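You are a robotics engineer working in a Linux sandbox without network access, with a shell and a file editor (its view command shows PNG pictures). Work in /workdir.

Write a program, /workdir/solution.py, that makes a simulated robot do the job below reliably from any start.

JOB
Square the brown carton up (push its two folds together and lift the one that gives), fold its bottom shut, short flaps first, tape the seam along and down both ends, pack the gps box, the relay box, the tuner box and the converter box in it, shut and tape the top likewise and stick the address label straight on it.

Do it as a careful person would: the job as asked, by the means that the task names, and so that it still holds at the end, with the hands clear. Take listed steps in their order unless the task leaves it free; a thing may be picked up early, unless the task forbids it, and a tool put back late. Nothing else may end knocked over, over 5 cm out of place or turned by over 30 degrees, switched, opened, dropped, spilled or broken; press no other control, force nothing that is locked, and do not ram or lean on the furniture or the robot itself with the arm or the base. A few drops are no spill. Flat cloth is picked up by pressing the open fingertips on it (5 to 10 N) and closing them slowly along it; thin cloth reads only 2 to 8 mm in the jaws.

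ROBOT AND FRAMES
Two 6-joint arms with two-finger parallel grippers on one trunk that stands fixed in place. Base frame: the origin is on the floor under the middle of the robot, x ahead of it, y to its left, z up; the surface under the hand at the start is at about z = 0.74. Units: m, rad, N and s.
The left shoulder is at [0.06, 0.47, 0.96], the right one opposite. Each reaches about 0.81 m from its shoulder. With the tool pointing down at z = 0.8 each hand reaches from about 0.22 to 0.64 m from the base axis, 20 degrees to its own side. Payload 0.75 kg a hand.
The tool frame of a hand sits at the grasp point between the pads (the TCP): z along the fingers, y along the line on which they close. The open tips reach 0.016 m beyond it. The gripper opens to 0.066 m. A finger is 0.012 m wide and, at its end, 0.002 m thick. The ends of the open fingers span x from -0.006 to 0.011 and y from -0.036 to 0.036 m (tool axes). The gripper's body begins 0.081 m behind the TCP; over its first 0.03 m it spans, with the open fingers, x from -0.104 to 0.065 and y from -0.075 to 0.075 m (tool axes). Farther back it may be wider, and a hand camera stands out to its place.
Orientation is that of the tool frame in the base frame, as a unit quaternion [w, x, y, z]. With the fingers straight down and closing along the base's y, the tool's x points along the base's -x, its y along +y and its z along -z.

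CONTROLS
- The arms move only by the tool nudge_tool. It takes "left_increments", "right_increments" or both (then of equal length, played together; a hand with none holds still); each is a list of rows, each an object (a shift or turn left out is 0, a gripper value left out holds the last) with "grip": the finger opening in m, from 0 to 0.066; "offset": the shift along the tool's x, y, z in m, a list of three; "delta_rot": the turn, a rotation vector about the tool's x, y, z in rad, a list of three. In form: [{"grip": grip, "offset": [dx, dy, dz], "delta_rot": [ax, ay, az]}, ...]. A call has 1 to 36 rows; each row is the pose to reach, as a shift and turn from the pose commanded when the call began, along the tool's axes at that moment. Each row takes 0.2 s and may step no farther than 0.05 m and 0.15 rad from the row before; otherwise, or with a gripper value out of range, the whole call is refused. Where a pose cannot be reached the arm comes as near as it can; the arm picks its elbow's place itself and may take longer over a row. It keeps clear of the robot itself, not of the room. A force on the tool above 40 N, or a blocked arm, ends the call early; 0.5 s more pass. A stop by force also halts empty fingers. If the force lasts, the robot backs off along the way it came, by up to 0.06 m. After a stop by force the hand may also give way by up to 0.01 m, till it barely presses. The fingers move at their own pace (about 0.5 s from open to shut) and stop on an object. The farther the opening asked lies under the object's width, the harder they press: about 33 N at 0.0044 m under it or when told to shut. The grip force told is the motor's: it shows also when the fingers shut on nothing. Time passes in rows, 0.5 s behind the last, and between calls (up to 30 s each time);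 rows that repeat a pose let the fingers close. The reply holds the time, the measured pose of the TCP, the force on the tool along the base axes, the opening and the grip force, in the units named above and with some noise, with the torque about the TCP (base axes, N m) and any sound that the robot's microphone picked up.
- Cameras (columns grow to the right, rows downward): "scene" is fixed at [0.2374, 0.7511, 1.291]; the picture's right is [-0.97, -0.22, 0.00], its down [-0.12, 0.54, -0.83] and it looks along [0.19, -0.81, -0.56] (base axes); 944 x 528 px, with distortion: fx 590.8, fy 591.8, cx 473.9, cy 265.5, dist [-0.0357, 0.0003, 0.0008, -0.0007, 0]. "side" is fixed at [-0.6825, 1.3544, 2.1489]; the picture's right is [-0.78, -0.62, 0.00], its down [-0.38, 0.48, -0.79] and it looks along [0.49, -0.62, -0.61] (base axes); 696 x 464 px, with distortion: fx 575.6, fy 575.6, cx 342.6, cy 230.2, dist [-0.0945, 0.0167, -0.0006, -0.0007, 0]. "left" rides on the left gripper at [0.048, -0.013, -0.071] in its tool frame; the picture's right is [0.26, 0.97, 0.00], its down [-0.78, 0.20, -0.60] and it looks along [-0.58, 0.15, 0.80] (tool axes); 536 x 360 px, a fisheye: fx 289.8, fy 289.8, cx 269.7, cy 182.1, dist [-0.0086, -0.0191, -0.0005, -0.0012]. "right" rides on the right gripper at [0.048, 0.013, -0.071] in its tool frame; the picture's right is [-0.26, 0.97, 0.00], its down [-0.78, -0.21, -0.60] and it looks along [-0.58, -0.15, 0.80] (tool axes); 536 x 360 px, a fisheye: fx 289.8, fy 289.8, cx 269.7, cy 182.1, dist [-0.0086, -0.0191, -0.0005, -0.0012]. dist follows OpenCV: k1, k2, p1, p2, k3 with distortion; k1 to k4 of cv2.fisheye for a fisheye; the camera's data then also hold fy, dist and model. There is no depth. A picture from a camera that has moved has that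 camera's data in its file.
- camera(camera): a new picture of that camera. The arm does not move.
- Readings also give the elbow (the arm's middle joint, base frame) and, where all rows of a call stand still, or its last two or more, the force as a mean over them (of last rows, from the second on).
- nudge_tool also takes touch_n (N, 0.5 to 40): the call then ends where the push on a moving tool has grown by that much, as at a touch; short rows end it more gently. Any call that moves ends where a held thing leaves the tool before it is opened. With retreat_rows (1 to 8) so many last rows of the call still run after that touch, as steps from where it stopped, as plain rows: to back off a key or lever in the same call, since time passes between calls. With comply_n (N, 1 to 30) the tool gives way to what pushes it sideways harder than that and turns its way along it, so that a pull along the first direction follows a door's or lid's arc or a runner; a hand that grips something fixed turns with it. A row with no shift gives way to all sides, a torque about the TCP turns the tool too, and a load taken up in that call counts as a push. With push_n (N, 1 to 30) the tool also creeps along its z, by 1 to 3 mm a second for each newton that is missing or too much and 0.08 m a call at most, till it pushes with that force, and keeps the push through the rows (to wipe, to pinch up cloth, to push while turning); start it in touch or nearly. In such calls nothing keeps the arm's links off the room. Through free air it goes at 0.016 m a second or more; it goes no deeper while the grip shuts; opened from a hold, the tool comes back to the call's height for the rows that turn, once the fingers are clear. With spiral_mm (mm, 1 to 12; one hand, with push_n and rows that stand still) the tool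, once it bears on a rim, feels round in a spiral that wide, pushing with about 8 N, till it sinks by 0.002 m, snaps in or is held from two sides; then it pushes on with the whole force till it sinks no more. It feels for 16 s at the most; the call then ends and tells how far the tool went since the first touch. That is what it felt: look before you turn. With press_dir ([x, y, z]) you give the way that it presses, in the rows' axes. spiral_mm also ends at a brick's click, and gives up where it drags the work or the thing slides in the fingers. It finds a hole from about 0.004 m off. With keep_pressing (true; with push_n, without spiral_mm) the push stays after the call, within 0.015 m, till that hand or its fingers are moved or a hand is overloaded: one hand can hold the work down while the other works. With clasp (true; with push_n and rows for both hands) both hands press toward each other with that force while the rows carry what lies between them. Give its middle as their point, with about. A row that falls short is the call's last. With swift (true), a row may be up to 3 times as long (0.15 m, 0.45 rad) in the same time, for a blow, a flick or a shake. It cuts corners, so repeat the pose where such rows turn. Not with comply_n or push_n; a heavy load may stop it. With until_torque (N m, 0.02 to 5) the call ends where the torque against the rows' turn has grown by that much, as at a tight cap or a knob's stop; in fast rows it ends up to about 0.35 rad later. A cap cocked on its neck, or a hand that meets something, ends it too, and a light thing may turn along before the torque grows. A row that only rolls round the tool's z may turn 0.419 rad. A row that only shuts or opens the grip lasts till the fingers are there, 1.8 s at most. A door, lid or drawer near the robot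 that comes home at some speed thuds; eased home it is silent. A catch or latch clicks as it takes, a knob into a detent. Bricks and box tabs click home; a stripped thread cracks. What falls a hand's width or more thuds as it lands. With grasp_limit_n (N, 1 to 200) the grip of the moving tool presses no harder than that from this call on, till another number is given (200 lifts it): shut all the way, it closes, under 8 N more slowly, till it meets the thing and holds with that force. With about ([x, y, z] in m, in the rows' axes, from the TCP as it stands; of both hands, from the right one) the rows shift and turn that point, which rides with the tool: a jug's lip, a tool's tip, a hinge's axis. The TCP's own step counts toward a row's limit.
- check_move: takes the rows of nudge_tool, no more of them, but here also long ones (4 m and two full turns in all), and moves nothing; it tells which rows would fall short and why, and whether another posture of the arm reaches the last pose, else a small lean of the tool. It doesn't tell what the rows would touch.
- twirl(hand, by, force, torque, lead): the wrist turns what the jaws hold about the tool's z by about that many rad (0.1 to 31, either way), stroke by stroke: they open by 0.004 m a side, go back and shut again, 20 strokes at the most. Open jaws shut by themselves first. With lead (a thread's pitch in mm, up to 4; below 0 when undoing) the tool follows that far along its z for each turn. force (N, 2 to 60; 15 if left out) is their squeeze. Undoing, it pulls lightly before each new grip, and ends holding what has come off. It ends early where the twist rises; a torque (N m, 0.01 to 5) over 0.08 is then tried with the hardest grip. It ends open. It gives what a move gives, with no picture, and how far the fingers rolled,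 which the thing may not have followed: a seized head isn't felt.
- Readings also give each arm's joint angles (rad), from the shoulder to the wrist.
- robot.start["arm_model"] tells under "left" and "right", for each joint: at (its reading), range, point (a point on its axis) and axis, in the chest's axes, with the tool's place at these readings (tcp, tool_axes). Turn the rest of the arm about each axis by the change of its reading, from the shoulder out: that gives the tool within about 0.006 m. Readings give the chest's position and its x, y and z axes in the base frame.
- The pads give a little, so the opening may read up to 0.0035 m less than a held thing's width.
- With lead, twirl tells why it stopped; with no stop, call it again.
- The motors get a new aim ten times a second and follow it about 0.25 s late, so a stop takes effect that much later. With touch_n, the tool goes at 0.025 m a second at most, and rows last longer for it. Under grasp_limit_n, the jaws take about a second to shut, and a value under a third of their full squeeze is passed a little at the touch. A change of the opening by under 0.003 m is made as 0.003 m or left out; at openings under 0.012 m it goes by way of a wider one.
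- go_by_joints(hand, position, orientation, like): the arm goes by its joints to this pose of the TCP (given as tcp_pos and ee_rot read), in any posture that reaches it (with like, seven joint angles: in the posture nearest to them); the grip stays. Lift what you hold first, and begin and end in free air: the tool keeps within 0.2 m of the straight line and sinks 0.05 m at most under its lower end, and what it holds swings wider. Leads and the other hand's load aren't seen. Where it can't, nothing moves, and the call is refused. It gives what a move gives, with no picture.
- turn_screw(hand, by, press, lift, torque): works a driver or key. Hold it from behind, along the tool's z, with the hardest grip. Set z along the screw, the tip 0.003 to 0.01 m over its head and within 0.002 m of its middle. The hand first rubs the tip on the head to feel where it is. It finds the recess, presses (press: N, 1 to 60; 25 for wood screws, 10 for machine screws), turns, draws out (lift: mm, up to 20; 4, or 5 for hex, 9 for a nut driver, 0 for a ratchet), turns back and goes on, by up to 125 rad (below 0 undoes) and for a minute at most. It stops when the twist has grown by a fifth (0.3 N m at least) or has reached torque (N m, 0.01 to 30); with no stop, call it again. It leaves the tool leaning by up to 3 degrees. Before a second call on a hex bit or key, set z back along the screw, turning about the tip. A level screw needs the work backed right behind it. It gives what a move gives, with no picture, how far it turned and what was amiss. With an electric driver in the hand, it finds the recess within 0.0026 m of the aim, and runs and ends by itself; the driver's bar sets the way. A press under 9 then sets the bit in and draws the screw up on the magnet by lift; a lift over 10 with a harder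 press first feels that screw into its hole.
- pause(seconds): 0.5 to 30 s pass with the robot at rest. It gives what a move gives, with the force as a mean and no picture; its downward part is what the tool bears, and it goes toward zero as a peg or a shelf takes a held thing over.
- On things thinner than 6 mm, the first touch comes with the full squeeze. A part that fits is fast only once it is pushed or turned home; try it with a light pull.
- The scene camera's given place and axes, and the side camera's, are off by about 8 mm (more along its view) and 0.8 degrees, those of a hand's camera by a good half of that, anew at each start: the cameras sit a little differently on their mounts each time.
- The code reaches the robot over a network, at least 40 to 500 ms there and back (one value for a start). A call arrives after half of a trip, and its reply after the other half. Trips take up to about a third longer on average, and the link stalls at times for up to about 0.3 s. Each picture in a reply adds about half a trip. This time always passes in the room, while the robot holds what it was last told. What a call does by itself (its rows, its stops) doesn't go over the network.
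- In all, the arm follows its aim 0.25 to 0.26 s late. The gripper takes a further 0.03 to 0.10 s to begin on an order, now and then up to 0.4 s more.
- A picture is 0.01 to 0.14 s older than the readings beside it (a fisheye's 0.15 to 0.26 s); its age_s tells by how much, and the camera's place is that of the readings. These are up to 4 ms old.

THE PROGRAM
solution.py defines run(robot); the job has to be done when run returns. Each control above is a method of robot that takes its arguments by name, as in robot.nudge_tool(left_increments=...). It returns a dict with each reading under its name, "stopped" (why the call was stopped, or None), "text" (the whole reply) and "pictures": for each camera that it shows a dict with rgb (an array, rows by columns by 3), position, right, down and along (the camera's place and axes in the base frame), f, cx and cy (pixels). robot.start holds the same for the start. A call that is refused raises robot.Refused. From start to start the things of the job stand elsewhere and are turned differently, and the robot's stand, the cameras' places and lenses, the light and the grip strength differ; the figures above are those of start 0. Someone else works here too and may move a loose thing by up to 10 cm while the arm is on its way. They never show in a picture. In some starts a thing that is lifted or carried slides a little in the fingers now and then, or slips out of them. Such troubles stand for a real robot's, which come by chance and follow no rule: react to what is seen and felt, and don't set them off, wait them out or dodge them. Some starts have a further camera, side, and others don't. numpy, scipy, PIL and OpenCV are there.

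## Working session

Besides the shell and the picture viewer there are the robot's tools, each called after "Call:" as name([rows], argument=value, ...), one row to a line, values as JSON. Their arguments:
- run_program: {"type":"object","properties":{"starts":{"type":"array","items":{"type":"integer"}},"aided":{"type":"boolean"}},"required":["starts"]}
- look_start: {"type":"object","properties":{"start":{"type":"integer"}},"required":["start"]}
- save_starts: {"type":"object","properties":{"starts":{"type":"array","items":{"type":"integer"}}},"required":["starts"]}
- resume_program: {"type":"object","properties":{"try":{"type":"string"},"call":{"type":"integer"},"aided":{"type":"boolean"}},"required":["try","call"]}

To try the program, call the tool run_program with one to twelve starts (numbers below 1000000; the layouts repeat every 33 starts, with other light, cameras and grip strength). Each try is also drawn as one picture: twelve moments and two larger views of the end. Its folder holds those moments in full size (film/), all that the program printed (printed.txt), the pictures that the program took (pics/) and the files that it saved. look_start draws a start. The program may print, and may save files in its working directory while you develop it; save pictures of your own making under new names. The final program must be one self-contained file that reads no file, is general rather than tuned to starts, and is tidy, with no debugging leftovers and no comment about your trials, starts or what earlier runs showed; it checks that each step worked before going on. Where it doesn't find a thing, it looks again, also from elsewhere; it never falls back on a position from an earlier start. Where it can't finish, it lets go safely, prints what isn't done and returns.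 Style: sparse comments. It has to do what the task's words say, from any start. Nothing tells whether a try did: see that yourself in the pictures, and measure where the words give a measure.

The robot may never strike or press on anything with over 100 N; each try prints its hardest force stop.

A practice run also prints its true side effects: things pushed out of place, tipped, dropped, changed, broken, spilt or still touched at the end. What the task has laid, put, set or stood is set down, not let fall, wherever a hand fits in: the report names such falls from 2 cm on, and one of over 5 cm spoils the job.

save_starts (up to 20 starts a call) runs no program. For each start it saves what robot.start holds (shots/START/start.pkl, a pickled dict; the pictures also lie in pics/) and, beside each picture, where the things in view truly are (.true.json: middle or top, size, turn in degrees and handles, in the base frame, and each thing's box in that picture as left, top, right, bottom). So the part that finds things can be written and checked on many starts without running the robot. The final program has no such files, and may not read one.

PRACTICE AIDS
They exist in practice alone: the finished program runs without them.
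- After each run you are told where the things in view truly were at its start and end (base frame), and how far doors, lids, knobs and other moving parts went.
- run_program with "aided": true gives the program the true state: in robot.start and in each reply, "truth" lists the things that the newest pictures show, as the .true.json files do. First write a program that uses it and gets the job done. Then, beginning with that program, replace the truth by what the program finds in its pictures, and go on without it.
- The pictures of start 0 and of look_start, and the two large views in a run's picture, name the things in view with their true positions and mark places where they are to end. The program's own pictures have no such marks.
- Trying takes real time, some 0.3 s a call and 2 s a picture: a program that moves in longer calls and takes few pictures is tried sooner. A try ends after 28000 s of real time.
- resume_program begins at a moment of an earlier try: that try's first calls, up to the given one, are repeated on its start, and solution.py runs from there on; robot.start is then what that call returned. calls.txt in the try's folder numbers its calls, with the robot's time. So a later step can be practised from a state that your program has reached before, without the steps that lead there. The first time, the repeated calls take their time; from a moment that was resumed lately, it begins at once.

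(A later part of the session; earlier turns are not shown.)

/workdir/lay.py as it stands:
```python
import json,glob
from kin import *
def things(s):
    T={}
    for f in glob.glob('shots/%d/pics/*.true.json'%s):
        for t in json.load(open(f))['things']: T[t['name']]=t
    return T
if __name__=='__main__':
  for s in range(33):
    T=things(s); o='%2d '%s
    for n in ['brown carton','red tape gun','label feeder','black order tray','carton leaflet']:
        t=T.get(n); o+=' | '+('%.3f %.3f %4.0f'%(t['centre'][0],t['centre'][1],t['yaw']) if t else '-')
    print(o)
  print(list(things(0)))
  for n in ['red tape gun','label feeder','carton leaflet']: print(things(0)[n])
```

```bash
cd /workdir; cat see.py cal.py fit.py
```

```text
# ------------------------------------------------------------------ vision

FINGER = np.array([(x, y, z) for z, xs, ys in ((0.018, (-0.007, 0.012), (-0.001, 0.004)),
                                               (-0.045, (-0.024, 0.019), (0.001, 0.026)),
                                               (-0.067, (-0.03, 0.02), (0.001, 0.05))) for x in xs for y in ys])


class View:
    """A picture of a hand's fisheye camera, placed by the calibrated arm in the frame `base`."""
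    base = np.eye(4)

    def __init__(self, arm, picture):
        self.arm, self.read, self.width, self.rgb = arm, arm.read, arm.width, np.asarray(picture["rgb"])
        self.f, self.c = vec(picture["f"], picture["fy"]), vec(picture["cx"], picture["cy"])
        self.bend = [*picture["dist"][::-1], 1]
        if arm.mount is None:
            axes = Rotation.from_matrix(np.column_stack([picture[k] for k in ("right", "down", "along")]))
            arm.mount = inv(forward(arm.hand, arm.read)) @ pose(picture["position"], axes.as_matrix())
        self.free = self.unblocked()

    @property
    def frame(self):
        return inv(self.base) @ self.arm.true_pose(self.read) @ self.arm.mount

    def pixels(self, local):
        r = np.hypot(local[..., 0], local[..., 1]) + 1e-9
        angle = np.minimum(np.arctan2(r, local[..., 2]), 1.3)
        return local[..., :2] * (angle * np.polyval(np.array(self.bend, r.dtype), angle ** 2) / r)[..., None] * self.f + self.c

    def project(self, points):
        return self.pixels(apply(inv(self.frame), points))

    def rays(self, pixels):
        """Directions in the camera's axes."""
        u = (pixels - self.c) / self.f
        r = angle = norm(u, axis=-1) + 1e-9
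        for _ in range(6):
            angle = r / np.polyval(self.bend, angle ** 2)
        return np.concatenate([u * (np.sin(angle) / r)[..., None], np.cos(angle)[..., None]], -1)

    def unblocked(self):
        """Where neither the fingers nor the lens's rim are in the way."""
        mask = np.zeros(self.rgb.shape[:2], np.uint8)
        cv2.circle(mask, self.c.astype(int).tolist(), 282, 1, -1)
        for s in (1, -1):
            corners = apply(inv(self.arm.mount), (FINGER + vec(0, self.width / 2, 0)) * vec(1, s, 1))
            for part in (corners[:8], corners[4:]):
                cloud = np.linspace(part[:, None], part[None], 6).reshape(-1, 3)
                cv2.fillConvexPoly(mask, cv2.convexHull(self.pixels(cloud).astype(np.int32)), 0)
        return cv2.erode(mask, np.ones((7, 7)), borderValue=0)


# ------------------------------------------------------------- calibration

# Joint angles, the same for both arms, from which the table is seen in many attitudes.
SURVEY = [(0.69, 0.47, 1.0, 0.1, 1.83, 0.53), (0.8, 0.11, 1.45, 0.37, 1.32, 0.76), (0.95, -0.17, 2.25, -0.67, 0.9, 0.41),
          (0.8, 0.23, 1.28, -0.11, 1.43, 1.76), (0.57, 0.38, 1.15, 0.69, 1.23, 2.26), (-0.16, -0.17, 2.24, 1.14, 1.23, 0.73),
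          (0.62, 0.22, 1.86, 1.36, 0.6, 1.23), (1.14, 0.04, 2.24, 1.62, -0.77, 1.04), (0.13, -0.15, 1.95, 0.02, 1.47, 0.13),
          (0.49, 0.15, 1.49, 0.08, 1.65, 0.49)]
# The spread of an arm's joint offsets, of its foot's shift and of its camera's shift and turn.
SPREAD = np.repeat([0.02, 0.05, 0.001, 0.005, 0.01], 3)


def features(view):
    grey = cv2.cvtColor(view.rgb, cv2.COLOR_RGB2GRAY)
    grey = np.clip(grey * (190 / np.percentile(grey, 90)), 0, 255).astype(np.uint8)
    points, looks = cv2.SIFT_create(1500, contrastThreshold=0.012).detectAndCompute(grey, view.free)
    if len(points) < 2:
        return np.zeros((2, 3)), np.zeros((2, 128), np.float32)
    return view.rays(vec(*(p.pt for p in points))), np.sqrt(looks / looks.sum(1, keepdims=True))


def matches(views):
    """Rays that meet the same point: the two views' numbers, and the ray in each."""
    found, pairs = [features(v) for v in views], []
    for i, j in combinations(range(len(views)), 2):
        alike = found[i][1] @ found[j][1].T
        rows, best = np.arange(len(alike)), alike.argmax(1)
        first, mutual = alike[rows, best], alike.argmax(0)[best] == rows
        alike[rows, best] = 0
        keep = mutual & (1 - first < 0.7 * (1 - alike.max(1)))
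        u, v, A, B = found[i][0][keep], found[j][0][best[keep]], views[i].frame, views[j].frame
        keep = np.abs(np.cross(u @ A[:3, :3].T, v @ B[:3, :3].T) @ unit(A[:3, 3] - B[:3, 3])) < 0.15
        u, v = u[keep], v[keep]
        if len(u) >= 12:
            keep = cv2.findEssentialMat(u[:, :2] / u[:, 2:], v[:, :2] / v[:, 2:], np.eye(3), cv2.RANSAC, 0.999, 0.005)[1]
            keep = np.flatnonzero(keep)
            if len(keep) >= 12:
                pairs += [(i, j, u[k], v[k]) for k in keep[::1 + len(keep) // 80]]
    return [np.array(column) for column in zip(*pairs)]


def calibrate(arms, views):
    """Sets each arm's offsets so that matched rays meet. Returns how many then do."""
    pairs = matches(views)
    if not pairs:
        return 0
    I, J, U, V = pairs
    mounts = [arm.mount for arm in arms]

    def misses(x):
        for arm, mount, p in zip(arms, mounts, x.reshape(2, -1) * SPREAD):
            arm.offsets, arm.shift, arm.mount = p[:6], p[6:9], mount @ pose(p[9:12], rot(p[12:]))
        T = np.array([view.frame for view in views])
        u, v = np.einsum("nij,nj->ni", T[I, :3, :3], U), np.einsum("nij,nj->ni", T[J, :3, :3], V)
        base = T[I, :3, 3] - T[J, :3, 3]
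        nu, nv = np.cross(u, base), np.cross(v, base)
        return views[0].f[0] * (nu * v).sum(1) / np.sqrt((nu * nu + nv * nv).sum(1) + 1e-12)
    x = np.zeros(2 * len(SPREAD))
    for scale in (16, 12, 8, 5, 3, 2, 1, 0.7, 0.7, 0.7):
        miss = misses(x)
        slope = np.column_stack([(misses(x + d) - miss) / 1e-3 for d in 1e-3 * np.eye(len(x))])
        weighted = slope.T * 0.2 / (scale ** 2 + miss ** 2)
        x -= np.linalg.solve(weighted @ slope + np.eye(len(x)), weighted @ miss + x)
    return int((np.abs(misses(x)) < 1).sum())


def look(b, *hands):
    """Pictures taken at rest."""
    b.take(b.robot.pause(seconds=0.5))
    return [View(b.arm[h], b.robot.camera(camera=h)["pictures"][h]) for h in hands]


def survey(b):
    views = []
    for q in SURVEY:
        b.swing(flips=dict.fromkeys(HANDS, np.sign(q[4])),
               **{h: b.arm[h].true_pose(vec(*q)) for h in HANDS})
        views += look(b, *HANDS)
    return views


# ----------------------------------------------------------- fitting shapes

# Brightness and two colour ratios; card differs from wood mostly in red against green.
MIX = np.float32([[0.3, 3.5, 0], [0.6, -3.5, 1], [0.1, 0, -1]])
# Where each colour lies in log(red / green) and log(green / blue), and how widely.
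HUES = {"red": (1.05, 0.13, 0.25, 0.2), "orange": (0.5, 0.85, 0.17, 0.22), "green": (-0.8, 0.55, 0.3, 0.2),
        "blue": (-0.6, -0.55, 0.3, 0.2), "white": (0.03, 0.05, 0.1, 0.12), "brown": (0.24, 0.38, 0.15, 0.15),
        "black": (0, 0, 0.3, 0.3)}
LIGHT = {"white": (0.65, 9), "black": (0, 0.35)}

# edges: pairs of points; faces: parallelograms that hide what is behind them; spots: points for each colour.
Shape = namedtuple("Shape", "edges faces spots", defaults=((), {}))
Fit = namedtuple("Fit", "pose form score support")


def blurred(image, sigma):
    return cv2.GaussianBlur(image, (0, 0), sigma)


def levelled(view):
    rgb = view.rgb.astype(np.float32)
    return rgb / np.percentile(rgb[view.free > 0].max(1), 90)


def paint(view, name):
    """Per pixel, how near that colour it is."""
    rgb, hue, (dim, bright) = blurred(levelled(view), 0.7), np.float32(HUES[name]), LIGHT.get(name, (0.12, 9))
    apart, light = (((-np.diff(np.log(rgb + 0.03)) - hue[:2]) / hue[2:]) ** 2).sum(2), rgb.max(2)
    return np.exp(-0.15 * apart ** 2) * (light > dim) * (light < bright) * view.free


def lines(view):
    """Per pixel, how clearly an edge or a crease runs there, as a vector at twice its angle."""
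    mixed = np.log(blurred(levelled(view), 1.1) + 0.06) @ MIX
    x, y, xx, xy, yy = (cv2.Sobel(mixed, -1, *order, scale=1 / (8 if sum(order) == 1 else 3.2))
                        for order in ((1, 0), (0, 1), (2, 0), (1, 1), (0, 2)))
    line = np.dstack([(y * y - x * x + yy * yy - xx * xx).sum(2), -2 * (x * y + xy * (xx + yy)).sum(2)])
    energy = (x * x + y * y + xx * xx + 2 * xy * xy + yy * yy).sum(2)
    line = blurred(line, 0.8) / (blurred(energy, 2.5) + 2 * np.median(energy[view.free > 0]))[..., None]
    return (line - blurred(line, 7)) * view.free[..., None]


def unhidden(points, faces, eye):
    if not len(faces):
        return np.ones(len(points), bool)
    corner, u, v = faces[:, 0], faces[:, 1] - faces[:, 0], faces[:, 3] - faces[:, 0]
    axes = np.linalg.inv(np.stack([u, v, unit(np.cross(u, v))], 2))
    p, e = np.einsum("fij,nfj->nfi", axes, points[:, None] - corner), np.einsum("fij,fj->fi", axes, eye - corner)
    hit = p + (e - p) * (p[..., 2:] / (p[..., 2:] - e[:, 2:] + 1e-12))
    return ~((p[..., 2] * np.sign(e[:, 2]) < -0.002) & (np.abs(hit[..., :2] - 0.5) < 0.5).all(2)).any(1)


def points_of(shape):
    return np.vstack([shape.edges.reshape(-1, 3), *shape.spots.values()])


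def sample(image, pixels):
    return cv2.remap(np.asarray(image, np.float32), np.ascontiguousarray(pixels, np.float32), None, cv2.INTER_LINEAR)


class Match:
    """Rates small changes of a shape's pose and form by how well the pictures bear them out."""

    def __init__(self, clues, build, F, form, blur):
        self.F, self.form, shape = F, np.array(form, float), build(*form)
        points, ends = points_of(shape), 2 * len(shape.edges)
        self.middle = points.mean(0)
        self.points = np.float32(points - self.middle)
        modes = [points_of(build(*(self.form + d))) - points for d in 1e-4 * np.eye(len(form))]
        self.modes = np.float32(modes).reshape(len(form), *points.shape) * 1e4
        self.lever = np.sqrt([1, 1, 1, *((np.cross(np.eye(3)[:, None], self.points) ** 2).sum(2).mean(1)),
                              *(self.modes ** 2).sum(2).max(1)])
        kinds = np.repeat(np.arange(len(shape.spots) + 1), [ends, *map(len, shape.spots.values())])
        self.views, self.kinds = [], len(shape.spots) + 1
        for view, maps in clues:
            camera = inv(view.frame) @ F
            seen = unhidden(points, np.array(shape.faces), inv(camera)[:3, 3])
            seen[:ends] = np.repeat(seen[:ends].reshape(-1, 2).all(1), 2)
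            maps = [blurred(image, blur) for image in maps]
            maps[0] *= max(1, blur / 2)
            self.views.append((view, np.float32(camera @ pose(self.middle)), seen, kinds[seen], maps))

    def changed(self, x):
        return self.F @ pose(self.middle + x[:3], rot(x[3:6])) @ pose(-self.middle), self.form + x[6:]

    def rate(self, X):
        """For the edges and each colour, and each row of changes: the score, and how much of it is in view."""
        (score, most), X = np.zeros((2, self.kinds, len(X))), np.float32(X)
        turns = np.float32(Rotation.from_rotvec(X[:, 3:6]).as_matrix()).transpose(0, 2, 1)
        for view, camera, seen, kinds, maps in self.views:
            points = (self.points[seen] + np.tensordot(X[:, 6:], self.modes[:, seen], 1)) @ turns + X[:, None, :3]
            pixels = view.pixels(points @ camera[:3, :3].T + camera[:3, 3])
            for kind in set(kinds):
                at = pixels[:, kinds == kind]
                if kind:
                    weight, found = 10, sample(maps[kind], at)
                else:
                    at, (u, v) = (at[:, 1::2] + at[:, ::2]) / 2, (at[:, 1::2] - at[:, ::2]).transpose(2, 0, 1)
                    weight, line = np.hypot(u, v) + 1e-6, sample(maps[0], at)
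                    found = (line[..., 0] * (u * u - v * v) + line[..., 1] * 2 * u * v) / weight ** 2
                score[kind] += (weight * found).sum(1)
                most[kind] += (weight * sample(view.free, at)).sum(1)
        return score, most

    def merit(self, X):
        score, most = self.rate(X)
        return score.sum(0) - 0.05 * most[0] - 0.5 * most[1:].sum(0)


def fit(views, build, F, reach, form=()):
    """Seeks the shape build(*form) within `reach` (shift, turn in rad, form) of F, from coarse to fine."""
    random, reach, shape = np.random.default_rng(0), np.array(reach, float), build(*form)
    views = sorted(views, key=lambda view: -sample(view.free, view.project(apply(F, points_of(shape)))[None]).sum())[:8]
    clues = [(view, [lines(view), *(paint(view, name) for name in shape.spots)]) for view in views]
    match = Match(clues, build, F, form, 7)
    cells = (reach * match.lever / 0.01)[[0, 1, 5]].clip(1)
    X = random.uniform(-1, 1, (50 + 4 * int(cells.prod()), len(reach))) * reach
    X[:, [2, 3, 4, *range(6, len(reach))]] *= 0.3
    X = X[np.argsort(-np.concatenate([match.merit(X[k:k + 1000]) for k in range(0, len(X), 1000)]))][:400]
    centre = np.zeros(len(reach))
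    X = np.vstack([centre, X[(norm((X[:, None] - X) * match.lever, axis=2) + np.tri(len(X))).min(0) > 0.012]])
    for blur, step, keep in ((4, 0.006, 32), (2, 0.003, 10), (1, 0.002, 4), (1, 0.0015, 1), (0.3, 0.0008, 1)):
        X = X[:keep]
        if keep == 1:
            (F, form), centre, X = match.changed(X[0]), centre - X[0], 0 * X
        match = Match(clues, build, F, form, blur)
        for shrink in (1, 1, 0.7, 0.5, 0.3):
            moves = random.normal(size=(len(X), 30 + 150 // len(X), len(reach))) * np.minimum(step / match.lever, reach / 2)
            moves[:, 0] = 0
            tried = X[:, None] + shrink * moves * random.uniform(size=moves.shape)
            rating = match.merit(np.vstack(tried)).reshape(len(X), -1) - 3 * (((tried - centre) / (reach + 1e-9)) ** 2).sum(2)
            X = tried[np.arange(len(X)), rating.argmax(1)][np.argsort(-rating.max(1))]
    score, most = match.rate(X)
    return Fit(*match.changed(X[0]), match.merit(X)[0] - 0.1 * most[0, 0], score[:, 0] / (most[:, 0] + 10))
```

```bash
cd /workdir; cat model.py aid.py dev.py mk x.py
```

```text
# ------------------------------------------------------------------ shapes

TABLE, TOP, BOTTOM = 0.74, 0.1025, 0.1765
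WALL, FLAP, CARD = 0.1015, 0.077, 0.0035


def panel(corner, u, v):
    return np.array([corner, corner + u, corner + u + v, corner + v], float)


def level(x, y, z):
    return panel(vec(-x, -y, z), vec(2 * x, 0, 0), vec(0, 2 * y, 0))


def outline(corners, pieces=11, sides=slice(None)):
    runs = np.linspace(corners, np.roll(corners, -1, 0), pieces + 1)[:, sides]
    return np.stack([runs[:-1], runs[1:]], 2).reshape(-1, 2, 3)


def dots(face, us, vs):
    return vec(*(face[0] + (face[1] - face[0]) * u + (face[3] - face[0]) * v for u, v in product(us, vs)))


def ring(centre, radius, count):
    return centre + vec(*(Rz(a)[:, 0] for a in np.arange(count) * 360 / count)) * radius


def block(x, y, low, high):
    top = level(x, y, high)
    return [top, *(panel(a, c - a, UP * (low - high)) for a, c in zip(top, np.roll(top, -1, 0)))]


def card(faces, edges):
    return Shape(np.vstack(edges), faces, {"brown": np.vstack([dots(face, (0.1, 0.9), (0.15, 0.85)) for face in faces])})


def flat_carton():
    """Its upper layer, a short wall and a long one with their flaps."""
    walls, flaps = [], []
    for left, right, half, z, drop in ((0.11, -0.04, 0.047, 0.007, 0.005), (-0.04, -0.26, 0.0505, 0.0122, 0)):
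        along = vec(0, right - left, drop)
        walls.append(panel(vec(-half, left, z), along, vec(2 * half, 0, 0)))
        flaps += [panel(vec(s * half, left - CARD, z), along + vec(0, 2 * CARD, 0), vec(s * 0.075, 0, 0)) for s in (1, -1)]
    return card(walls + flaps, [*map(outline, walls), *(outline(flap, sides=[1, 2, 3]) for flap in flaps)])


def carton(rim, shear, shorts=0, longs=0):
    """Standing, with the upper flaps at these angles. If the rim is high, it stands on its other flaps."""
    corners = level(0.0775, 0.1122, 0)
    corners[:, 1] += shear * corners[:, 0]
    walls, flaps, foot = [], [], rim - 0.101
    for k, (a, c) in enumerate(zip(corners, np.roll(corners, -1, 0))):
        along, (angle, low) = unit(c - a), ((shorts, CARD), (longs, 0))[k % 2]
        inset, width = a + along * (CARD + 0.001), c - a - along * 2 * (CARD + 0.001)
        walls.append(panel(a + UP * (foot + low), c - a, UP * (WALL - 2 * low)))
        if longs < 80 or not low:
            flaps.append(panel(inset + UP * (rim - low), width, FLAP * (UP * cos(angle) + np.cross(UP, along) * sin(angle))))
        if foot > 0.01:
            flaps.append(panel(inset + UP * (foot + low), width, -UP * foot))
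    return card(walls + flaps, [*(outline(wall, sides=[0, 1, 2]) for wall in walls), *(outline(flap, sides=[1, 2, 3]) for flap in flaps)])


def lying(rim, shear):
    return moved(carton(rim, -shear), pose((0, 0, 0.077), Ry(-90)))


def strip(rim, aside):
    """The tape: along the seam, and down each end."""
    top = level(0.024, 0.112, rim + 0.002) + vec(aside, 0, 0)
    return [top, *(panel(top[k], top[k + 1] - top[k], -UP * 0.045) for k in (0, 2))]


def taped(rim, shear, aside):
    shape, tape = carton(rim, shear, 90, 90), strip(rim, aside)
    return Shape(np.vstack([shape.edges, *(outline(part, sides=[1, 3]) for part in tape)]), shape.faces,
                 {**shape.spots, "orange": dots(tape[0], (0.15, 0.85), np.linspace(0.05, 0.95, 8))})


Box = namedtuple("Box", "colour size")
BOXES = {"gps box": Box("blue", (0.056, 0.052, 0.032)), "relay box": Box("green", (0.078, 0.052, 0.026)),
         "tuner box": Box("orange", (0.098, 0.036, 0.024)), "converter box": Box("red", (0.07, 0.046, 0.036))}


def box_shape(name):
    """A white label runs over the top between two coloured bands; on the gps box it runs crosswise."""
    colour, (length, width, height) = BOXES[name]
    faces = block(length / 2, width / 2, 0, height)
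    top = np.roll(faces[0], name == "gps box", 0)
    label = dots(top, (0, 1), (0.2, 0.8))[[0, 2, 3, 1]]
    return Shape(np.vstack([outline(top, 6), outline(label, 6, [0, 2]), *(outline(face, 3, [1, 2]) for face in faces[1:])]), faces,
                 {colour: dots(top, np.linspace(0.1, 0.9, 12), (0.1, 0.9))})


# The gun's frame: its origin is the roller, its x runs from the handle forward and its z is the roll's axis.
HUB = vec(-0.1045, 0.0595, 0)
GRASP = pose((-0.192, 0.033, -0.005), pointing(0, 90, 180))


def gun_shape():
    hub, handle = HUB + UP * 0.025, np.array(block(0.0615, 0.0106, -0.0135, 0.0135)) + vec(-0.23, 0.033, 0)
    edges = [outline(ring(hub, radius, 48), 1) for radius in (0.0368, 0.0528)] + [outline(handle[0], 10)]
    return Shape(np.vstack(edges), handle, {"red": np.vstack([ring(hub, 0.028, 12), dots(handle[0], np.linspace(0.1, 0.9, 8), (0.2, 0.8))]),
                                            "orange": ring(hub, 0.046, 16)})


def band_shape():
    """The gun as it is seen from ahead: the tape on its roll and its roller."""
    bands = [ring(HUB, 0.0528, 24), ring(0 * HUB, 0.0125, 6)]
    faces = [panel(a - UP * 0.03, c - a, UP * 0.06) for band in bands for a, c in zip(band, np.roll(band, -1, 0))]
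    return Shape(np.vstack([outline(band + UP * z, 1) for band in bands for z in (-0.0245, 0.0245)]), faces,
                 {"orange": np.vstack([band + UP * z for band in bands for z in (-0.02, 0.02)])})


def moved(shape, T):
    return Shape(apply(T, shape.edges), apply(T, shape.faces), {name: apply(T, spots) for name, spots in shape.spots.items()})


def label_shape():
    face = level(0.057, 0.038, 0)
    return Shape(outline(face), (), {"white": outline(face * 0.92, 4)[:, 0]})


def tray_shape():
    rim = level(0.1, 0.135, 0.008)
    return Shape(outline(rim), (), {"black": outline(rim * vec(0.94, 0.95, 1), 5)[:, 0]})


# A thing's shape, its height, the share of its edges that must be seen, its usual form and how far that may differ.
Look = namedtuple("Look", "build z need form give", defaults=((), ()))
LOOKS = {"flat carton": Look(flat_carton, TABLE, 0.22),
         "tube": Look(partial(lying, BOTTOM), TABLE, 0.22, (0,), (0.25,)),
         "upturned carton": Look(partial(carton, BOTTOM), TABLE, 0.2, (0,), (0.15,)),
         "tucked bottom": Look(partial(carton, BOTTOM), TABLE, 0.25, (0, 94), (0.15, 12)),
         "shut bottom": Look(partial(carton, BOTTOM, shorts=90, longs=90), TABLE, 0.3, (0,), (0.15,)),
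         "ajar bottom": Look(partial(carton, BOTTOM), TABLE, 0.25, (0, 94, 45), (0.15, 5, 25)),
         "taped bottom": Look(partial(taped, BOTTOM), TABLE, 0.28, (0, 0), (0.1, 0.02)),
         "lying carton": Look(partial(lying, TOP), TABLE, 0.22, (0,), (0.1,)),
         "open carton": Look(partial(carton, TOP), TABLE, 0.2, (0,), (0.1,)),
         "tucked top": Look(partial(carton, TOP), TABLE, 0.25, (0, 94), (0.1, 12)),
         "shut top": Look(partial(carton, TOP, shorts=90, longs=90), TABLE, 0.3, (0,), (0.1,)),
         "ajar top": Look(partial(carton, TOP), TABLE, 0.25, (0, 94, 45), (0.1, 5, 25)),
         "taped top": Look(partial(taped, TOP), TABLE, 0.28, (0, 0), (0.1, 0.02)),
         "tape gun": Look(gun_shape, TABLE + 0.029, 0.5),
         "label": Look(label_shape, TABLE + 0.075, 0.5),
         "tray": Look(tray_shape, TABLE, 0.4),
         **{name: Look(partial(box_shape, name), TABLE + 0.004, 0.4) for name in BOXES}}


def middle(name, F):
    points = points_of(LOOKS[name].build(*LOOKS[name].form))
    return apply(F, (points.min(0) + points.max(0)) / 2)


def find(views, hopes, reach=0.13, turn=35):
    """hopes: where each of some things, or states of a thing, would be. Gives the name and pose of the one that is seen."""
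    fits = {}
    for name, near in hopes.items():
        build, z, need, form, give = LOOKS[name]
        found = fit(views, build, pose((*near[:2, 3], z), near[:3, :3]),
                    (reach, reach, min(0.001 * len(views) ** 2, 0.008), 0, 0, np.radians(turn), *give), form)
        if found.support[0] > need + 0.3 * (found.support[1:].min() < 0.3):
            fits[name] = found
    name = max(fits, key=lambda name: fits[name].score, default=None)
    return name, name and fits[name].pose


def find_held(view, held):
    """Corrects the tool's pose in the frame of the gun, which sits askew in the grip; the view is in the tool's frame."""
    facing = pose(R=np.roll(np.eye(3), -1, 0))
    found = fit([view], lambda: moved(band_shape(), inv(facing)), inv(held) @ facing, (0.03, 0.012, 0.012, 0, 0.2, 0.15))
    if found.support.min() < 0.35:
        return held
    D = held @ found.pose @ inv(facing)
    return inv(pose(D[:3, 3] * UP, D[:3, :3])) @ held


def tape_cover(views, F, rim):
    """How clearly the tape shows at places along the seam and down both ends."""
    places = [(y, 0.002) for y in np.linspace(-0.1, 0.1, 9)] + list(product((-0.1135, 0.1135), (-0.012, -0.028)))
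    spots = vec(*((x, y, rim + z) for y, z in places for x in np.linspace(-0.024, 0.024, 9)))
    faces, cover = np.array(carton(rim, 0, 90, 90).faces), 0
    for view in views:
        shown = sample(paint(view, "orange"), view.project(apply(F, spots))[None])[0]
        cover = np.maximum(cover, (shown * unhidden(spots, faces, (inv(F) @ view.frame)[:3, 3])).reshape(len(places), -1).mean(1))
    return cover

FINDS = []
DRY = {}
def now(n): return TRUTH.get('brown carton ' + n, {}).get('now', 0)
def true_carton():
    t = TRUTH['brown carton']; c = t['centre']; s = -0.075 * cos(now('left wall'))
    F = pose((c[0], c[1], TABLE), Rz(wrap(t['yaw'] + 90, 180)))
    if t['tilt'] < 30: return ('flat carton', F) if now('left wall') < 45 else ('tube', F @ pose((0.1255, s, 0)))
    if t['tilt'] > 150: return 'lying carton', F @ pose((0.0545, s, 0))
    end, first, x = ('bottom', 'upturned carton', 0.0768) if c[2] > 0.83 else ('top', 'open carton', -0.0768)
    a = lambda *w: min(now('%s %s flap' % (k, end)) for k in w)
    return 'shut ' + end if a('front', 'back') > 75 else 'tucked ' + end if a('left', 'right') > 75 else first, F @ pose((x, s, 0))
def true_gun():
    t = TRUTH['red tape gun']; R = Rz(heading(vec(*t['centre']) - t['handles'][0]) - 10.25); return pose(t['centre'] - R @ vec(-0.141, 0.05, 0), R)
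def true_thing(name):
    if name in BOXES: t = TRUTH[name]; return name, pose((*t['centre'][:2], t['foot_top_z'][0]), Rz(t['yaw'] + (0 if name == 'gps box' else 90)))
    if name == 'tray': t = TRUTH['black order tray']; return name, pose((*t['centre'][:2], TABLE), Rz(t['yaw']))
    if name == 'label': t = TRUTH['address label']; return name, pose(t['centre'], Rz(t['yaw'] + 90))
    return (name, true_gun()) if name == 'tape gun' else true_carton()
_find, _fit, _held, _look = find, fit, find_held, look
FITS = []
def fit(*a): FITS.append(_fit(*a)); return FITS[-1]
def find(views, hopes, reach=0.13, turn=35):
    first = next(iter(hopes))
    if DRY: return first, (true_thing(first)[1] if len(views) > 6 else hopes[first])
    FITS.clear(); name, F = _find(views, hopes, reach, turn); true = None
    o = '   find %s: %s' % (first, 'NONE' if not name else 'ok' if name == first else name.upper()) + ''.join(' (%.0f %s)' % (f.score, ' '.join('%.2f' % s for s in f.support).replace('0.', '.')) for f in FITS)
    try:
        true = true_thing(first); D = inv(true[1]) @ (F if name else FITS[0].pose); e = np.r_[D[:3, 3] * 1000, wrap(heading(D[:3, 0]), 180)]
        o += ' err %d,%d,%d %.1f' % (*e[:3].round(), e[3]) + ('' if true[0].replace('shut', 'taped') == (name or '').replace('shut', 'taped') else ' TRULY ' + true[0]) + (' FAR' if norm(e[:2]) > 15 else '')
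    except KeyError: pass
    print(o); FINDS.append(('find', list(views), (hopes, reach, turn), (name, F), true, dict(TRUTH))); return name, F
def find_held(view, held):
    if DRY: return GRASP
    views = [view]; H = _held(view, held); D = GRASP @ inv(H)
    print('   held %.1f r%.1f,%.1f' % (D[2, 3] * 1000, *np.degrees(rotvec(D[:3, :3])[:2])), FITS[-1].support.round(2)); FINDS.append(('held', views, (held,), H, None, dict(TRUTH))); return H
def gs(b, tag, rim):
    if DRY: return
    if not any(t['name'] == 'red tape gun' for t in b.robot.fresh): print('T', tag, b.reply.get('heard', '')); return
    B = shifted(true_carton()[1], UP * rim); t = TRUTH['brown carton']
    G = gun_truth((b.right.at @ inv(b.held))[:3, :3], 1); L = inv(B) @ G; D = inv(b.right.at @ inv(GRASP)) @ G; f = B[:3, :3].T @ b.right.force
    print('T', tag, '%d,%d,%d' % tuple((L[:3, 3] * 1000).round()), 'r%d,%d,%d' % tuple(np.degrees(rotvec(D[:3, :3])).round()), 'x%d' % (D[0, 3] * 1000), 'F%d,%d' % tuple(f[1:].round()),
          '' if t['tilt'] in (89, 90) else 't%d' % t['tilt'], 'w%.1f' % (b.right.width * 1000), b.reply.get('heard', ''))
def box_show(name):
    if TRUTH: t = TRUTH[name]; print('   at', (apply(inv(true_carton()[1]), t['centre']) * 1000).round(), t['yaw'], t['tilt'])
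def label_show(t='', B=np.eye(4)):
    if TRUTH: l = TRUTH['address label']; print('   label', t, (apply(inv(B), l['centre']) * 1000).round(), 'yaw %.0f' % (l['yaw'] - heading(B[:3, 0])), l['tilt'], (vec(*l['foot_top_z']) - B[2, 3]) * 1000)
def look(b, *hands):
    v = _look(b, *hands); f = traceback.extract_stack()[-2]; FINDS.append(('look', v, (f.name, b.robot.n), None, None, dict(TRUTH))); return v
_cover = tape_cover
def tape_cover(views, F, rim):
    if DRY: return np.ones(13)
    c = _cover(views, F, rim); print('   cover', ''.join('%d' % min(9, x * 10) for x in c)); FINDS.append(('cover', views, (F, rim), c, None, dict(TRUTH))); return c


# ------------------------------------------------------------ development only
import pickle, glob, traceback
np.set_printoptions(precision=4, suppress=True, linewidth=200)
CAL34 = {'left': (vec(1.5, 1.2, -2.2, 15., -17.3, 32.) / 1000, vec(0, 0.0005, 0.0016)),
         'right': (vec(-1.8, -2.4, -1.8, -12.8, 7.9, 40.7) / 1000, vec(0, 0.002, -0.0016))}
TRUTH = {}
STATES = []
PICS = []
SHOWN = {}


import io
class Pk(pickle.Pickler):
    def persistent_id(s, o): return o.__name__ if isinstance(o, type) and globals().get(o.__name__) is o and o.__module__ == __name__ else None
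class Upk(pickle.Unpickler):
    def persistent_load(s, n): return globals()[n]
def dumps(o):
    f = io.BytesIO(); Pk(f, 2).dump(o); return f.getvalue()
def loads(d): return Upk(io.BytesIO(d)).load()


class Spy:
    def __init__(s, robot):
        s.r, s.start, s.Refused, s.n, s.t = robot, robot.start, robot.Refused, 0, 0
        s.note(robot.start)

    def note(s, r):
        for t in r.get('truth', []):
            o = TRUTH.get(t['name'])
            if o and 'shirt' not in t['name'] and 'towel' not in t['name'] and 'cloth' not in t['name'] and 'centre' in t and 'moves' not in t and 'left_tcp_pos' in r and norm(vec(*t['centre']) - o['centre']) > 0.008:
                d = min(norm(vec(*r[h + '_tcp_pos']) - t['centre']) for h in HANDS)
                if abs(t['centre'][2] - o['centre'][2]) < 0.002 and t['centre'][2] < 0.82 and (d > 0.2 or t['name'] != 'brown carton') and not (t['name'].endswith('box') and t['centre'][1] < 0.1): print('MOVED', s.n, t['name'], o['centre'], o['yaw'], t['centre'], t['yaw'], '%.2f' % d)
            TRUTH[t['name']] = t
        s.fresh = r.get('truth', [])
        s.t = r.get('t', s.t)
        if 'left_tcp_pos' in r: s.last = {k: v for k, v in r.items() if k.startswith(HANDS)}

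    def __getattr__(s, k):
        def call(**kw):
            r = getattr(s.r, k)(**kw); s.n += 1; s.note(r)
            if k == 'camera': PICS.append((s.n, kw['camera'], r['pictures'][kw['camera']], s.last, dict(TRUTH), [t['name'] for t in s.fresh]))
            if r.get('stopped'): print('STOP', s.n, k, r['stopped'], [f.name for f in traceback.extract_stack()][-6:-1])
            extra = {k: v for k, v in r.items() if (k not in s.start or k == 'heard') and 'allow a turn' not in k and 'mean' not in k and 'so far' not in k}
            if extra and k == 'nudge_tool' and set(extra) != {'heard'} or 'thud' in str(extra): print('EXTRA', *extra.values())
            return r
        return call


def short(name):
    return ''.join('k' if w == 'back' else w[0] for w in name.split()[2:])


def show(b, tag='', hands=HANDS):
    o = '%s [%d t%.0f]' % (tag, b.robot.n, b.robot.t)
    for h in hands:
        a = b.arm[h]; o += ' %s%d,%d,%d F%d,%d,%d' % (h[0], *(a.lag * 1000).round(), *a.force.round())
        if np.abs(a.aim - a.read).max() > 0.15: o += ' dq%s' % (a.aim - a.read).round(2)
    T = sorted(b.robot.fresh, key=lambda t: t['name'])
    w = {short(t['name']): '%s=%.0f' % (short(t['name']), t['now']) for t in T if 'now' in t and short(t['name']) not in ('kw', 'rw')}
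    w.update({'c': '%d,%d,%d y%d t%d' % (*np.round(np.array(t['centre']) * 1000), t['yaw'], t['tilt']) for t in T if t['name'] == 'brown carton'})
    print(o, '|', *[v for k, v in w.items() if SHOWN.get(k, k + '=0') != v.replace('-0', '0')]); SHOWN.update({k: v.replace('-0', '0') for k, v in w.items()})
    r = b.robot; b.robot = None; rep = b.reply; b.reply = None
    STATES.append((r.n, tag, dumps(b.__dict__), dict(TRUTH))); b.robot, b.reply = r, rep


def snap(b, *names):
    for n in names: b.robot.camera(camera=n)


def fresh(robot, cls=None):
    b = (cls or Bot)(Spy(robot))
    for h in HANDS: b.arm[h].offsets, b.arm[h].shift = CAL34[h]
    return b


def resumed(robot, run, n, cls=None):
    S = pickle.load(open(sorted(glob.glob('/workdir/runs/%s*/states.pkl' % run))[0], 'rb'))
    STATES.extend(e for e in S if e[0] <= n); e = STATES[-1]; assert e[0] == n, [x[0] for x in S]
    b = object.__new__(cls or Bot); b.__dict__.update(loads(e[2])); TRUTH.update(e[3])
    b.robot = Spy(robot); b.robot.n = n; b.reply = robot.start
    for a in b.arm.values(): a.push = getattr(a, 'push', NO_PUSH); a.flip = getattr(a, 'flip', 1); a.burden = getattr(a, 'burden', None); a.grip = getattr(a, 'grip', 0 if a.width < 0.03 else OPEN); a.working = getattr(a, 'working', vec(0, 0, TIP))
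    return b


import builtins
LOG = []
LOUD = []
def print(*a):
    if LOUD: builtins.print(*a)
    f = io.StringIO(); builtins.print(*a, file=f); LOG.append(f.getvalue())
def safe(f):
    def run(robot):
        try: f(robot)
        except Exception:
            t = traceback.format_exc().splitlines(); print([l.split()[-3] + l.split()[-1] for l in t if 'solution.py' in l], t[-1])
            if not LOUD: builtins.print(''.join(LOG[-3:]))
        finally: pickle.dump(STATES, open('states.pkl', 'wb')); open('finds.pkl', 'wb').write(dumps(FINDS)); open('log.txt', 'w').write(''.join(LOG))
    return run


def carton_truth():
    t = TRUTH['brown carton']; c = t['centre']
    return pose((c[0], c[1], 0.74), Rz(t['yaw'] + 90))
def upright_truth():
    t = TRUTH['brown carton']; R = Rz(t['yaw'] + 90); lw = TRUTH['brown carton left wall']
    if t['tilt'] < 45 or t['centre'][2] < 0.78: return pose((0.42, -0.06, 0.9165), Rz(22))
    c = t['centre'] + R @ vec(0.0768, -0.075 * cos(lw['now']), 0)
    k = TRUTH['brown carton back wall']['centre']
    return pose((c[0], c[1], t['centre'][2] + 0.0505), R)
def gun_truth(R0, w=1.0):
    from scipy.optimize import least_squares
    GC, GH = vec(-0.141, 0.05, 0), vec(-0.235, 0.033, 0)
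    t = TRUTH['red tape gun']; c = vec(*t['centre']); d = c - vec(*t['handles'][0])
    def f(x):
        R = rot(x) @ R0; y = np.radians(t['yaw'])
        return np.r_[(R @ (GC - GH) - d) / 0.096, w * (np.arccos(np.clip(R[2, 2], -1, 1)) - np.radians(t['tilt'])), w * 0.3 * (R[1, 0] * np.cos(y) - R[0, 0] * np.sin(y)) * np.hypot(R[0, 0], R[1, 0]), 0.01 * x]
    R = rot(least_squares(f, np.zeros(3) + 0.01).x) @ R0
    return pose(c - R @ GC, R)
def gun_show(b, H, B=np.eye(4)):
    if 'Fake' in str(b.robot.r): return H
    if not any(t['name'] == 'red tape gun' for t in b.robot.fresh): print('   gun unseen'); return H
    G = gun_truth((b.right.at @ inv(H))[:3, :3], 0); D = inv(b.right.at @ inv(H)) @ G; L = inv(B) @ G
    print('   roller', (L[:3, 3] * 1000).round(), 'el %.0f' % np.degrees(np.arctan2(-L[2, 0], L[2, 1])), 'off', (D[:3, 3] * 1000).round(), np.degrees(rotvec(D[:3, :3])).round(), 'w%.1f' % (b.right.width * 1000), b.reply['right_wrist_torque'])
    return inv(G) @ b.right.at
#!/bin/bash
cat core.py dev.py $@ > solution.py
def exp(b, rim, end):
    fetch_gun(b); tape(b, rim, 'shut ' + end); return_gun(b); inspect(b, {"taped " + end: b.carton, "ajar " + end: b.carton}); tape_holds(b, rim)
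```

```bash
cd /workdir; cat dry.py lg tl; ls runs | tail -20
```

```text
# kinematic dry run of solution.py:  dry.py layout|RUN:CALL [-v]
import sys,pickle,glob,numpy as np,os,io,contextlib
G={'__name__':'sol'}; exec(compile(open('/workdir/solution.py').read(),'solution.py','exec'),G); globals().update({k:v for k,v in G.items() if k[:2]!='__'})
import lay
BALL=np.array([(0,0,0,.014),(0,0,-.045,.035),(0,.055,-.095,.025),(0,-.055,-.095,.025),(-.085,0,-.085,.032),(-.05,0,-.1,.025),(.048,0,-.08,.022),(0,0,-.14,.04),(0,0,-.2,.035)]); RAD=np.r_[BALL[:,3],[.033]*4]
EDGE=np.array([(x,y,z) for xs,ys in (((-.015,.015),(-.075,.075)),((.065,),(-.02,.02)),((-.104,),(-.025,.025))) for x in xs for y in ys for z in (-.081,-.111)]+[(x,y,z) for x in (-.03,.03) for y in (-.03,.03) for z in (-.15,-.22)])
def balls(h,q):
    T=forward(h,q); P=apply(T,BALL[:,:3]); e=SHOULDER[h]+UPPER*Rz(SIDE[h]*np.degrees(q[0]))@vec(np.sin(q[1]+CRANK),0,np.cos(q[1]+CRANK))
    return np.vstack([P,np.linspace(P[-1],e,6)[1:5]])
class Fake:
    class Refused(Exception): pass
    def __init__(s,arg):
        s.start=pickle.load(open('/workdir/shots/1/start.pkl','rb')); s.t=0; s.log=[]; s.full=[]; s.pics=s.start['pictures']
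        s.q={h:np.delete(s.start[h+'_joint angles'],2) for h in HANDS}; s.g={h:0.066 for h in HANDS}
        s.cmd={h:forward(h,s.q[h]) for h in HANDS}
        if ':' in arg:
            r,n=arg.split(':'); e=[e for e in pickle.load(open(sorted(glob.glob('/workdir/runs/%s*/states.pkl'%r))[0],'rb')) if e[0]<=int(n)][-1]
            d=loads(e[2]); s.truth=list(e[3].values())
            for h in HANDS: s.q[h]=d['arm'][h].read; s.cmd[h]=d['arm'][h].sent
        else: s.truth=list(LAY[int(arg)].values())
        s.start=s.reply()
    def reply(s):
        r=dict(s.start); r.update(t=s.t,truth=s.truth,stopped=None)
        for h in HANDS: r[h+'_joint angles']=np.insert(s.q[h],2,0).tolist(); r[h+'_gripper_width']=s.g[h]
        return r
    def go(s,h,T):
        c=[inverse(h,T,f) for f in (1,-1)]
        if c[0] is None: print('DRY out of reach',h,T[:3,3],'t%d'%s.t); return
        q=min(c,key=lambda q:np.abs(q-s.q[h]).sum())+SAG[0]+SAG[1]*own_weight(h,s.q[h])
        if np.abs(q-s.q[h]).max()>0.4: print('DRY jump t%d'%s.t,h,s.q[h].round(2),q.round(2))
        s.q[h]=q; s.cmd[h]=T; s.full.append((h,s.t,q)); s.log.append((h,s.t,own_weight(h,q)[1],abs(q[4]),abs(q[3]),abs(q[5]),(T[:3,3]-0.2*T[:3,2])[1]))
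    def go_by_joints(s,hand,position,orientation,like):
        w,x,y,z=orientation; s.q[hand]=np.delete(like,2); s.go(hand,pose(position,Rotation.from_quat([x,y,z,w]).as_matrix())); s.t+=1; return s.reply()
    def nudge_tool(s,**k):
        R={h:k[h+'_increments'] for h in HANDS if h+'_increments' in k}; T0=dict(s.cmd); n=len(next(iter(R.values()))); near=low=9
        for i in range(n):
            for h in R:
                r=R[h][i]; T=T0[h]@pose(r['offset'],rot(r['delta_rot'])); d=gap(T,s.cmd[h])
                if d[0]>0.05 or d[1]>0.15: print('DRY row too long t%d'%s.t,h,d)
                s.go(h,T); s.g[h]=r.get('grip',s.g[h])
            A,B=(balls(h,s.q[h]) for h in HANDS); near=min(near,(norm(A[:,None]-B[None],axis=2)-RAD[:,None]-RAD[None]).min())
            for h in R:
                P=apply(forward(h,s.q[h]),EDGE); low=min(low,np.maximum(P[:,0]-0.2,P[:,2]-0.833).min())
        if low<float(os.environ.get('LOW',0.006)): print('DRY platform %.0f t%d'%(low*1000,s.t),[f.name+':%d'%f.lineno for f in traceback.extract_stack() if f.filename=='solution.py'][-4:-3])
        if near<float(os.environ.get('NEAR',0.012)): print('DRY near %.0f t%d'%(near*1000,s.t),[f.name+':%d'%f.lineno for f in traceback.extract_stack() if f.filename=='solution.py'][-5:-3])
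        s.t+=n*0.2+0.7; return s.reply()
    def camera(s,**k): return dict(pictures=s.pics,truth=s.truth)
    def pause(s,seconds): s.t+=seconds; return s.reply()
GT=[]
_t=G['tape']
def tp(b,*r): GT.append(b.robot.t); _t(b,*r); GT.append(b.robot.t)
G['tape']=tp
LAY=pickle.load(open('/workdir/layouts.pkl','rb')); os.chdir('/tmp'); DRY['on']=1; LOUD.append(1); print=builtins.print; G['calibrate']=lambda *a:9999; G['dumps']=lambda o:b''
for arg in [a for a in sys.argv[1:] if a!='-v']:
    TRUTH.clear(); f=Fake(arg)
    if os.environ.get('GUN'):
        x,y,a=eval(os.environ['GUN']); t=[t for t in f.truth if t['name']=='red tape gun'][0]; t['centre']=[x,y,.769]; t['handles']=[(vec(x,y,.769)+Rz(a)@vec(-.094,-.017,0)).tolist()]
    out=io.StringIO()
    with contextlib.redirect_stdout(out): run(f)
    L=out.getvalue().splitlines()
    o=arg+' t%d'%f.t
    for h in HANDS:
        M=np.array([l[1:] for l in f.log if l[0]==h])
        if len(M): o+=' %s M%.1f@%d q5 %.2f@%d'%(h[0],M[:,1].max(),M[M[:,1].argmax(),0],M[:,4].max(),M[M[:,4].argmax(),0])+(' ymin %.2f@%d'%(M[:,5].min(),M[M[:,5].argmin(),0]) if h=='right' else '')
    M=np.array([l[1:] for l in f.log if l[0]=='right']); o+=' gun '+' '.join('%.1f'%M[(M[:,0]>a)&(M[:,0]<=e),1].max() for a,e in zip(GT[::2],GT[1::2])); GT.clear(); print(o)
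    for i,l in enumerate(L):
        if '-v' in sys.argv or l.startswith(('DRY',"['")): print('  ',l[:170], '' if '-v' in sys.argv else '<- '+next((m[:24] for m in L[i::-1] if ' t' in m and m[0] not in " D['"),''))
if os.environ.get('Q'):
    h,a,e=os.environ['Q'].split(); seen=None
    for l in f.full:
        if l[0]==h and float(a)<=l[1]<=float(e) and (seen is None or np.abs(l[2]-seen).max()>0.3): print('%.0f'%l[1],l[2].round(2)); seen=l[2]
if os.environ.get('P'):
    for l in f.full[:int(os.environ['P'])]: T=forward(l[0],l[2]); print(l[0][0],l[2].round(2),T[:3,3].round(3),apply(T,(-.11,0,-.085)).round(3))
#!/bin/bash
# lg RUN START 'regex' : compact log lines
grep -E "$3" runs/$1_start$2/log.txt | sed 's/ F[-0-9]*,[-0-9]*,[-0-9]*//g; s/ \[[0-9]* t[0-9]*\]//; s/  */ /g; s/\. / /g' | cut -c1-${W:-90} | tr '\n' ';' | cut -c1-${C:-1500}; echo
#!/bin/bash
grep -E "^T |held [-0-9.]+ r|gripped|NONE|thud|EXTRA|STOP|cover|^\[" runs/$1_start$2/log.txt | sed -E 's/^T //; s/ \[[0-9]+ t.*//; s/  +/ /g; s/rip/R/g; s/, R/R/g; s/ $//; s/ \[[0-9. ]+\]//; s/stick /s/; s/ x-?[0-9]+ F[-0-9]+,[-0-9]+//; s/ +w2/ w/' | cut -c1-${W:-110} | tr '\n' ';' | cut -c1-${C:-2000}; echo
131_start23
131_start6
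131_start9
132_start23
132_start6
132_start9
133_start23
134_start23
135_start23
136_start23
137_start23
138_start35
138_start36
138_start37
138_start38
138_start40
138_start41
138_start43
138_start44
139_start40
```

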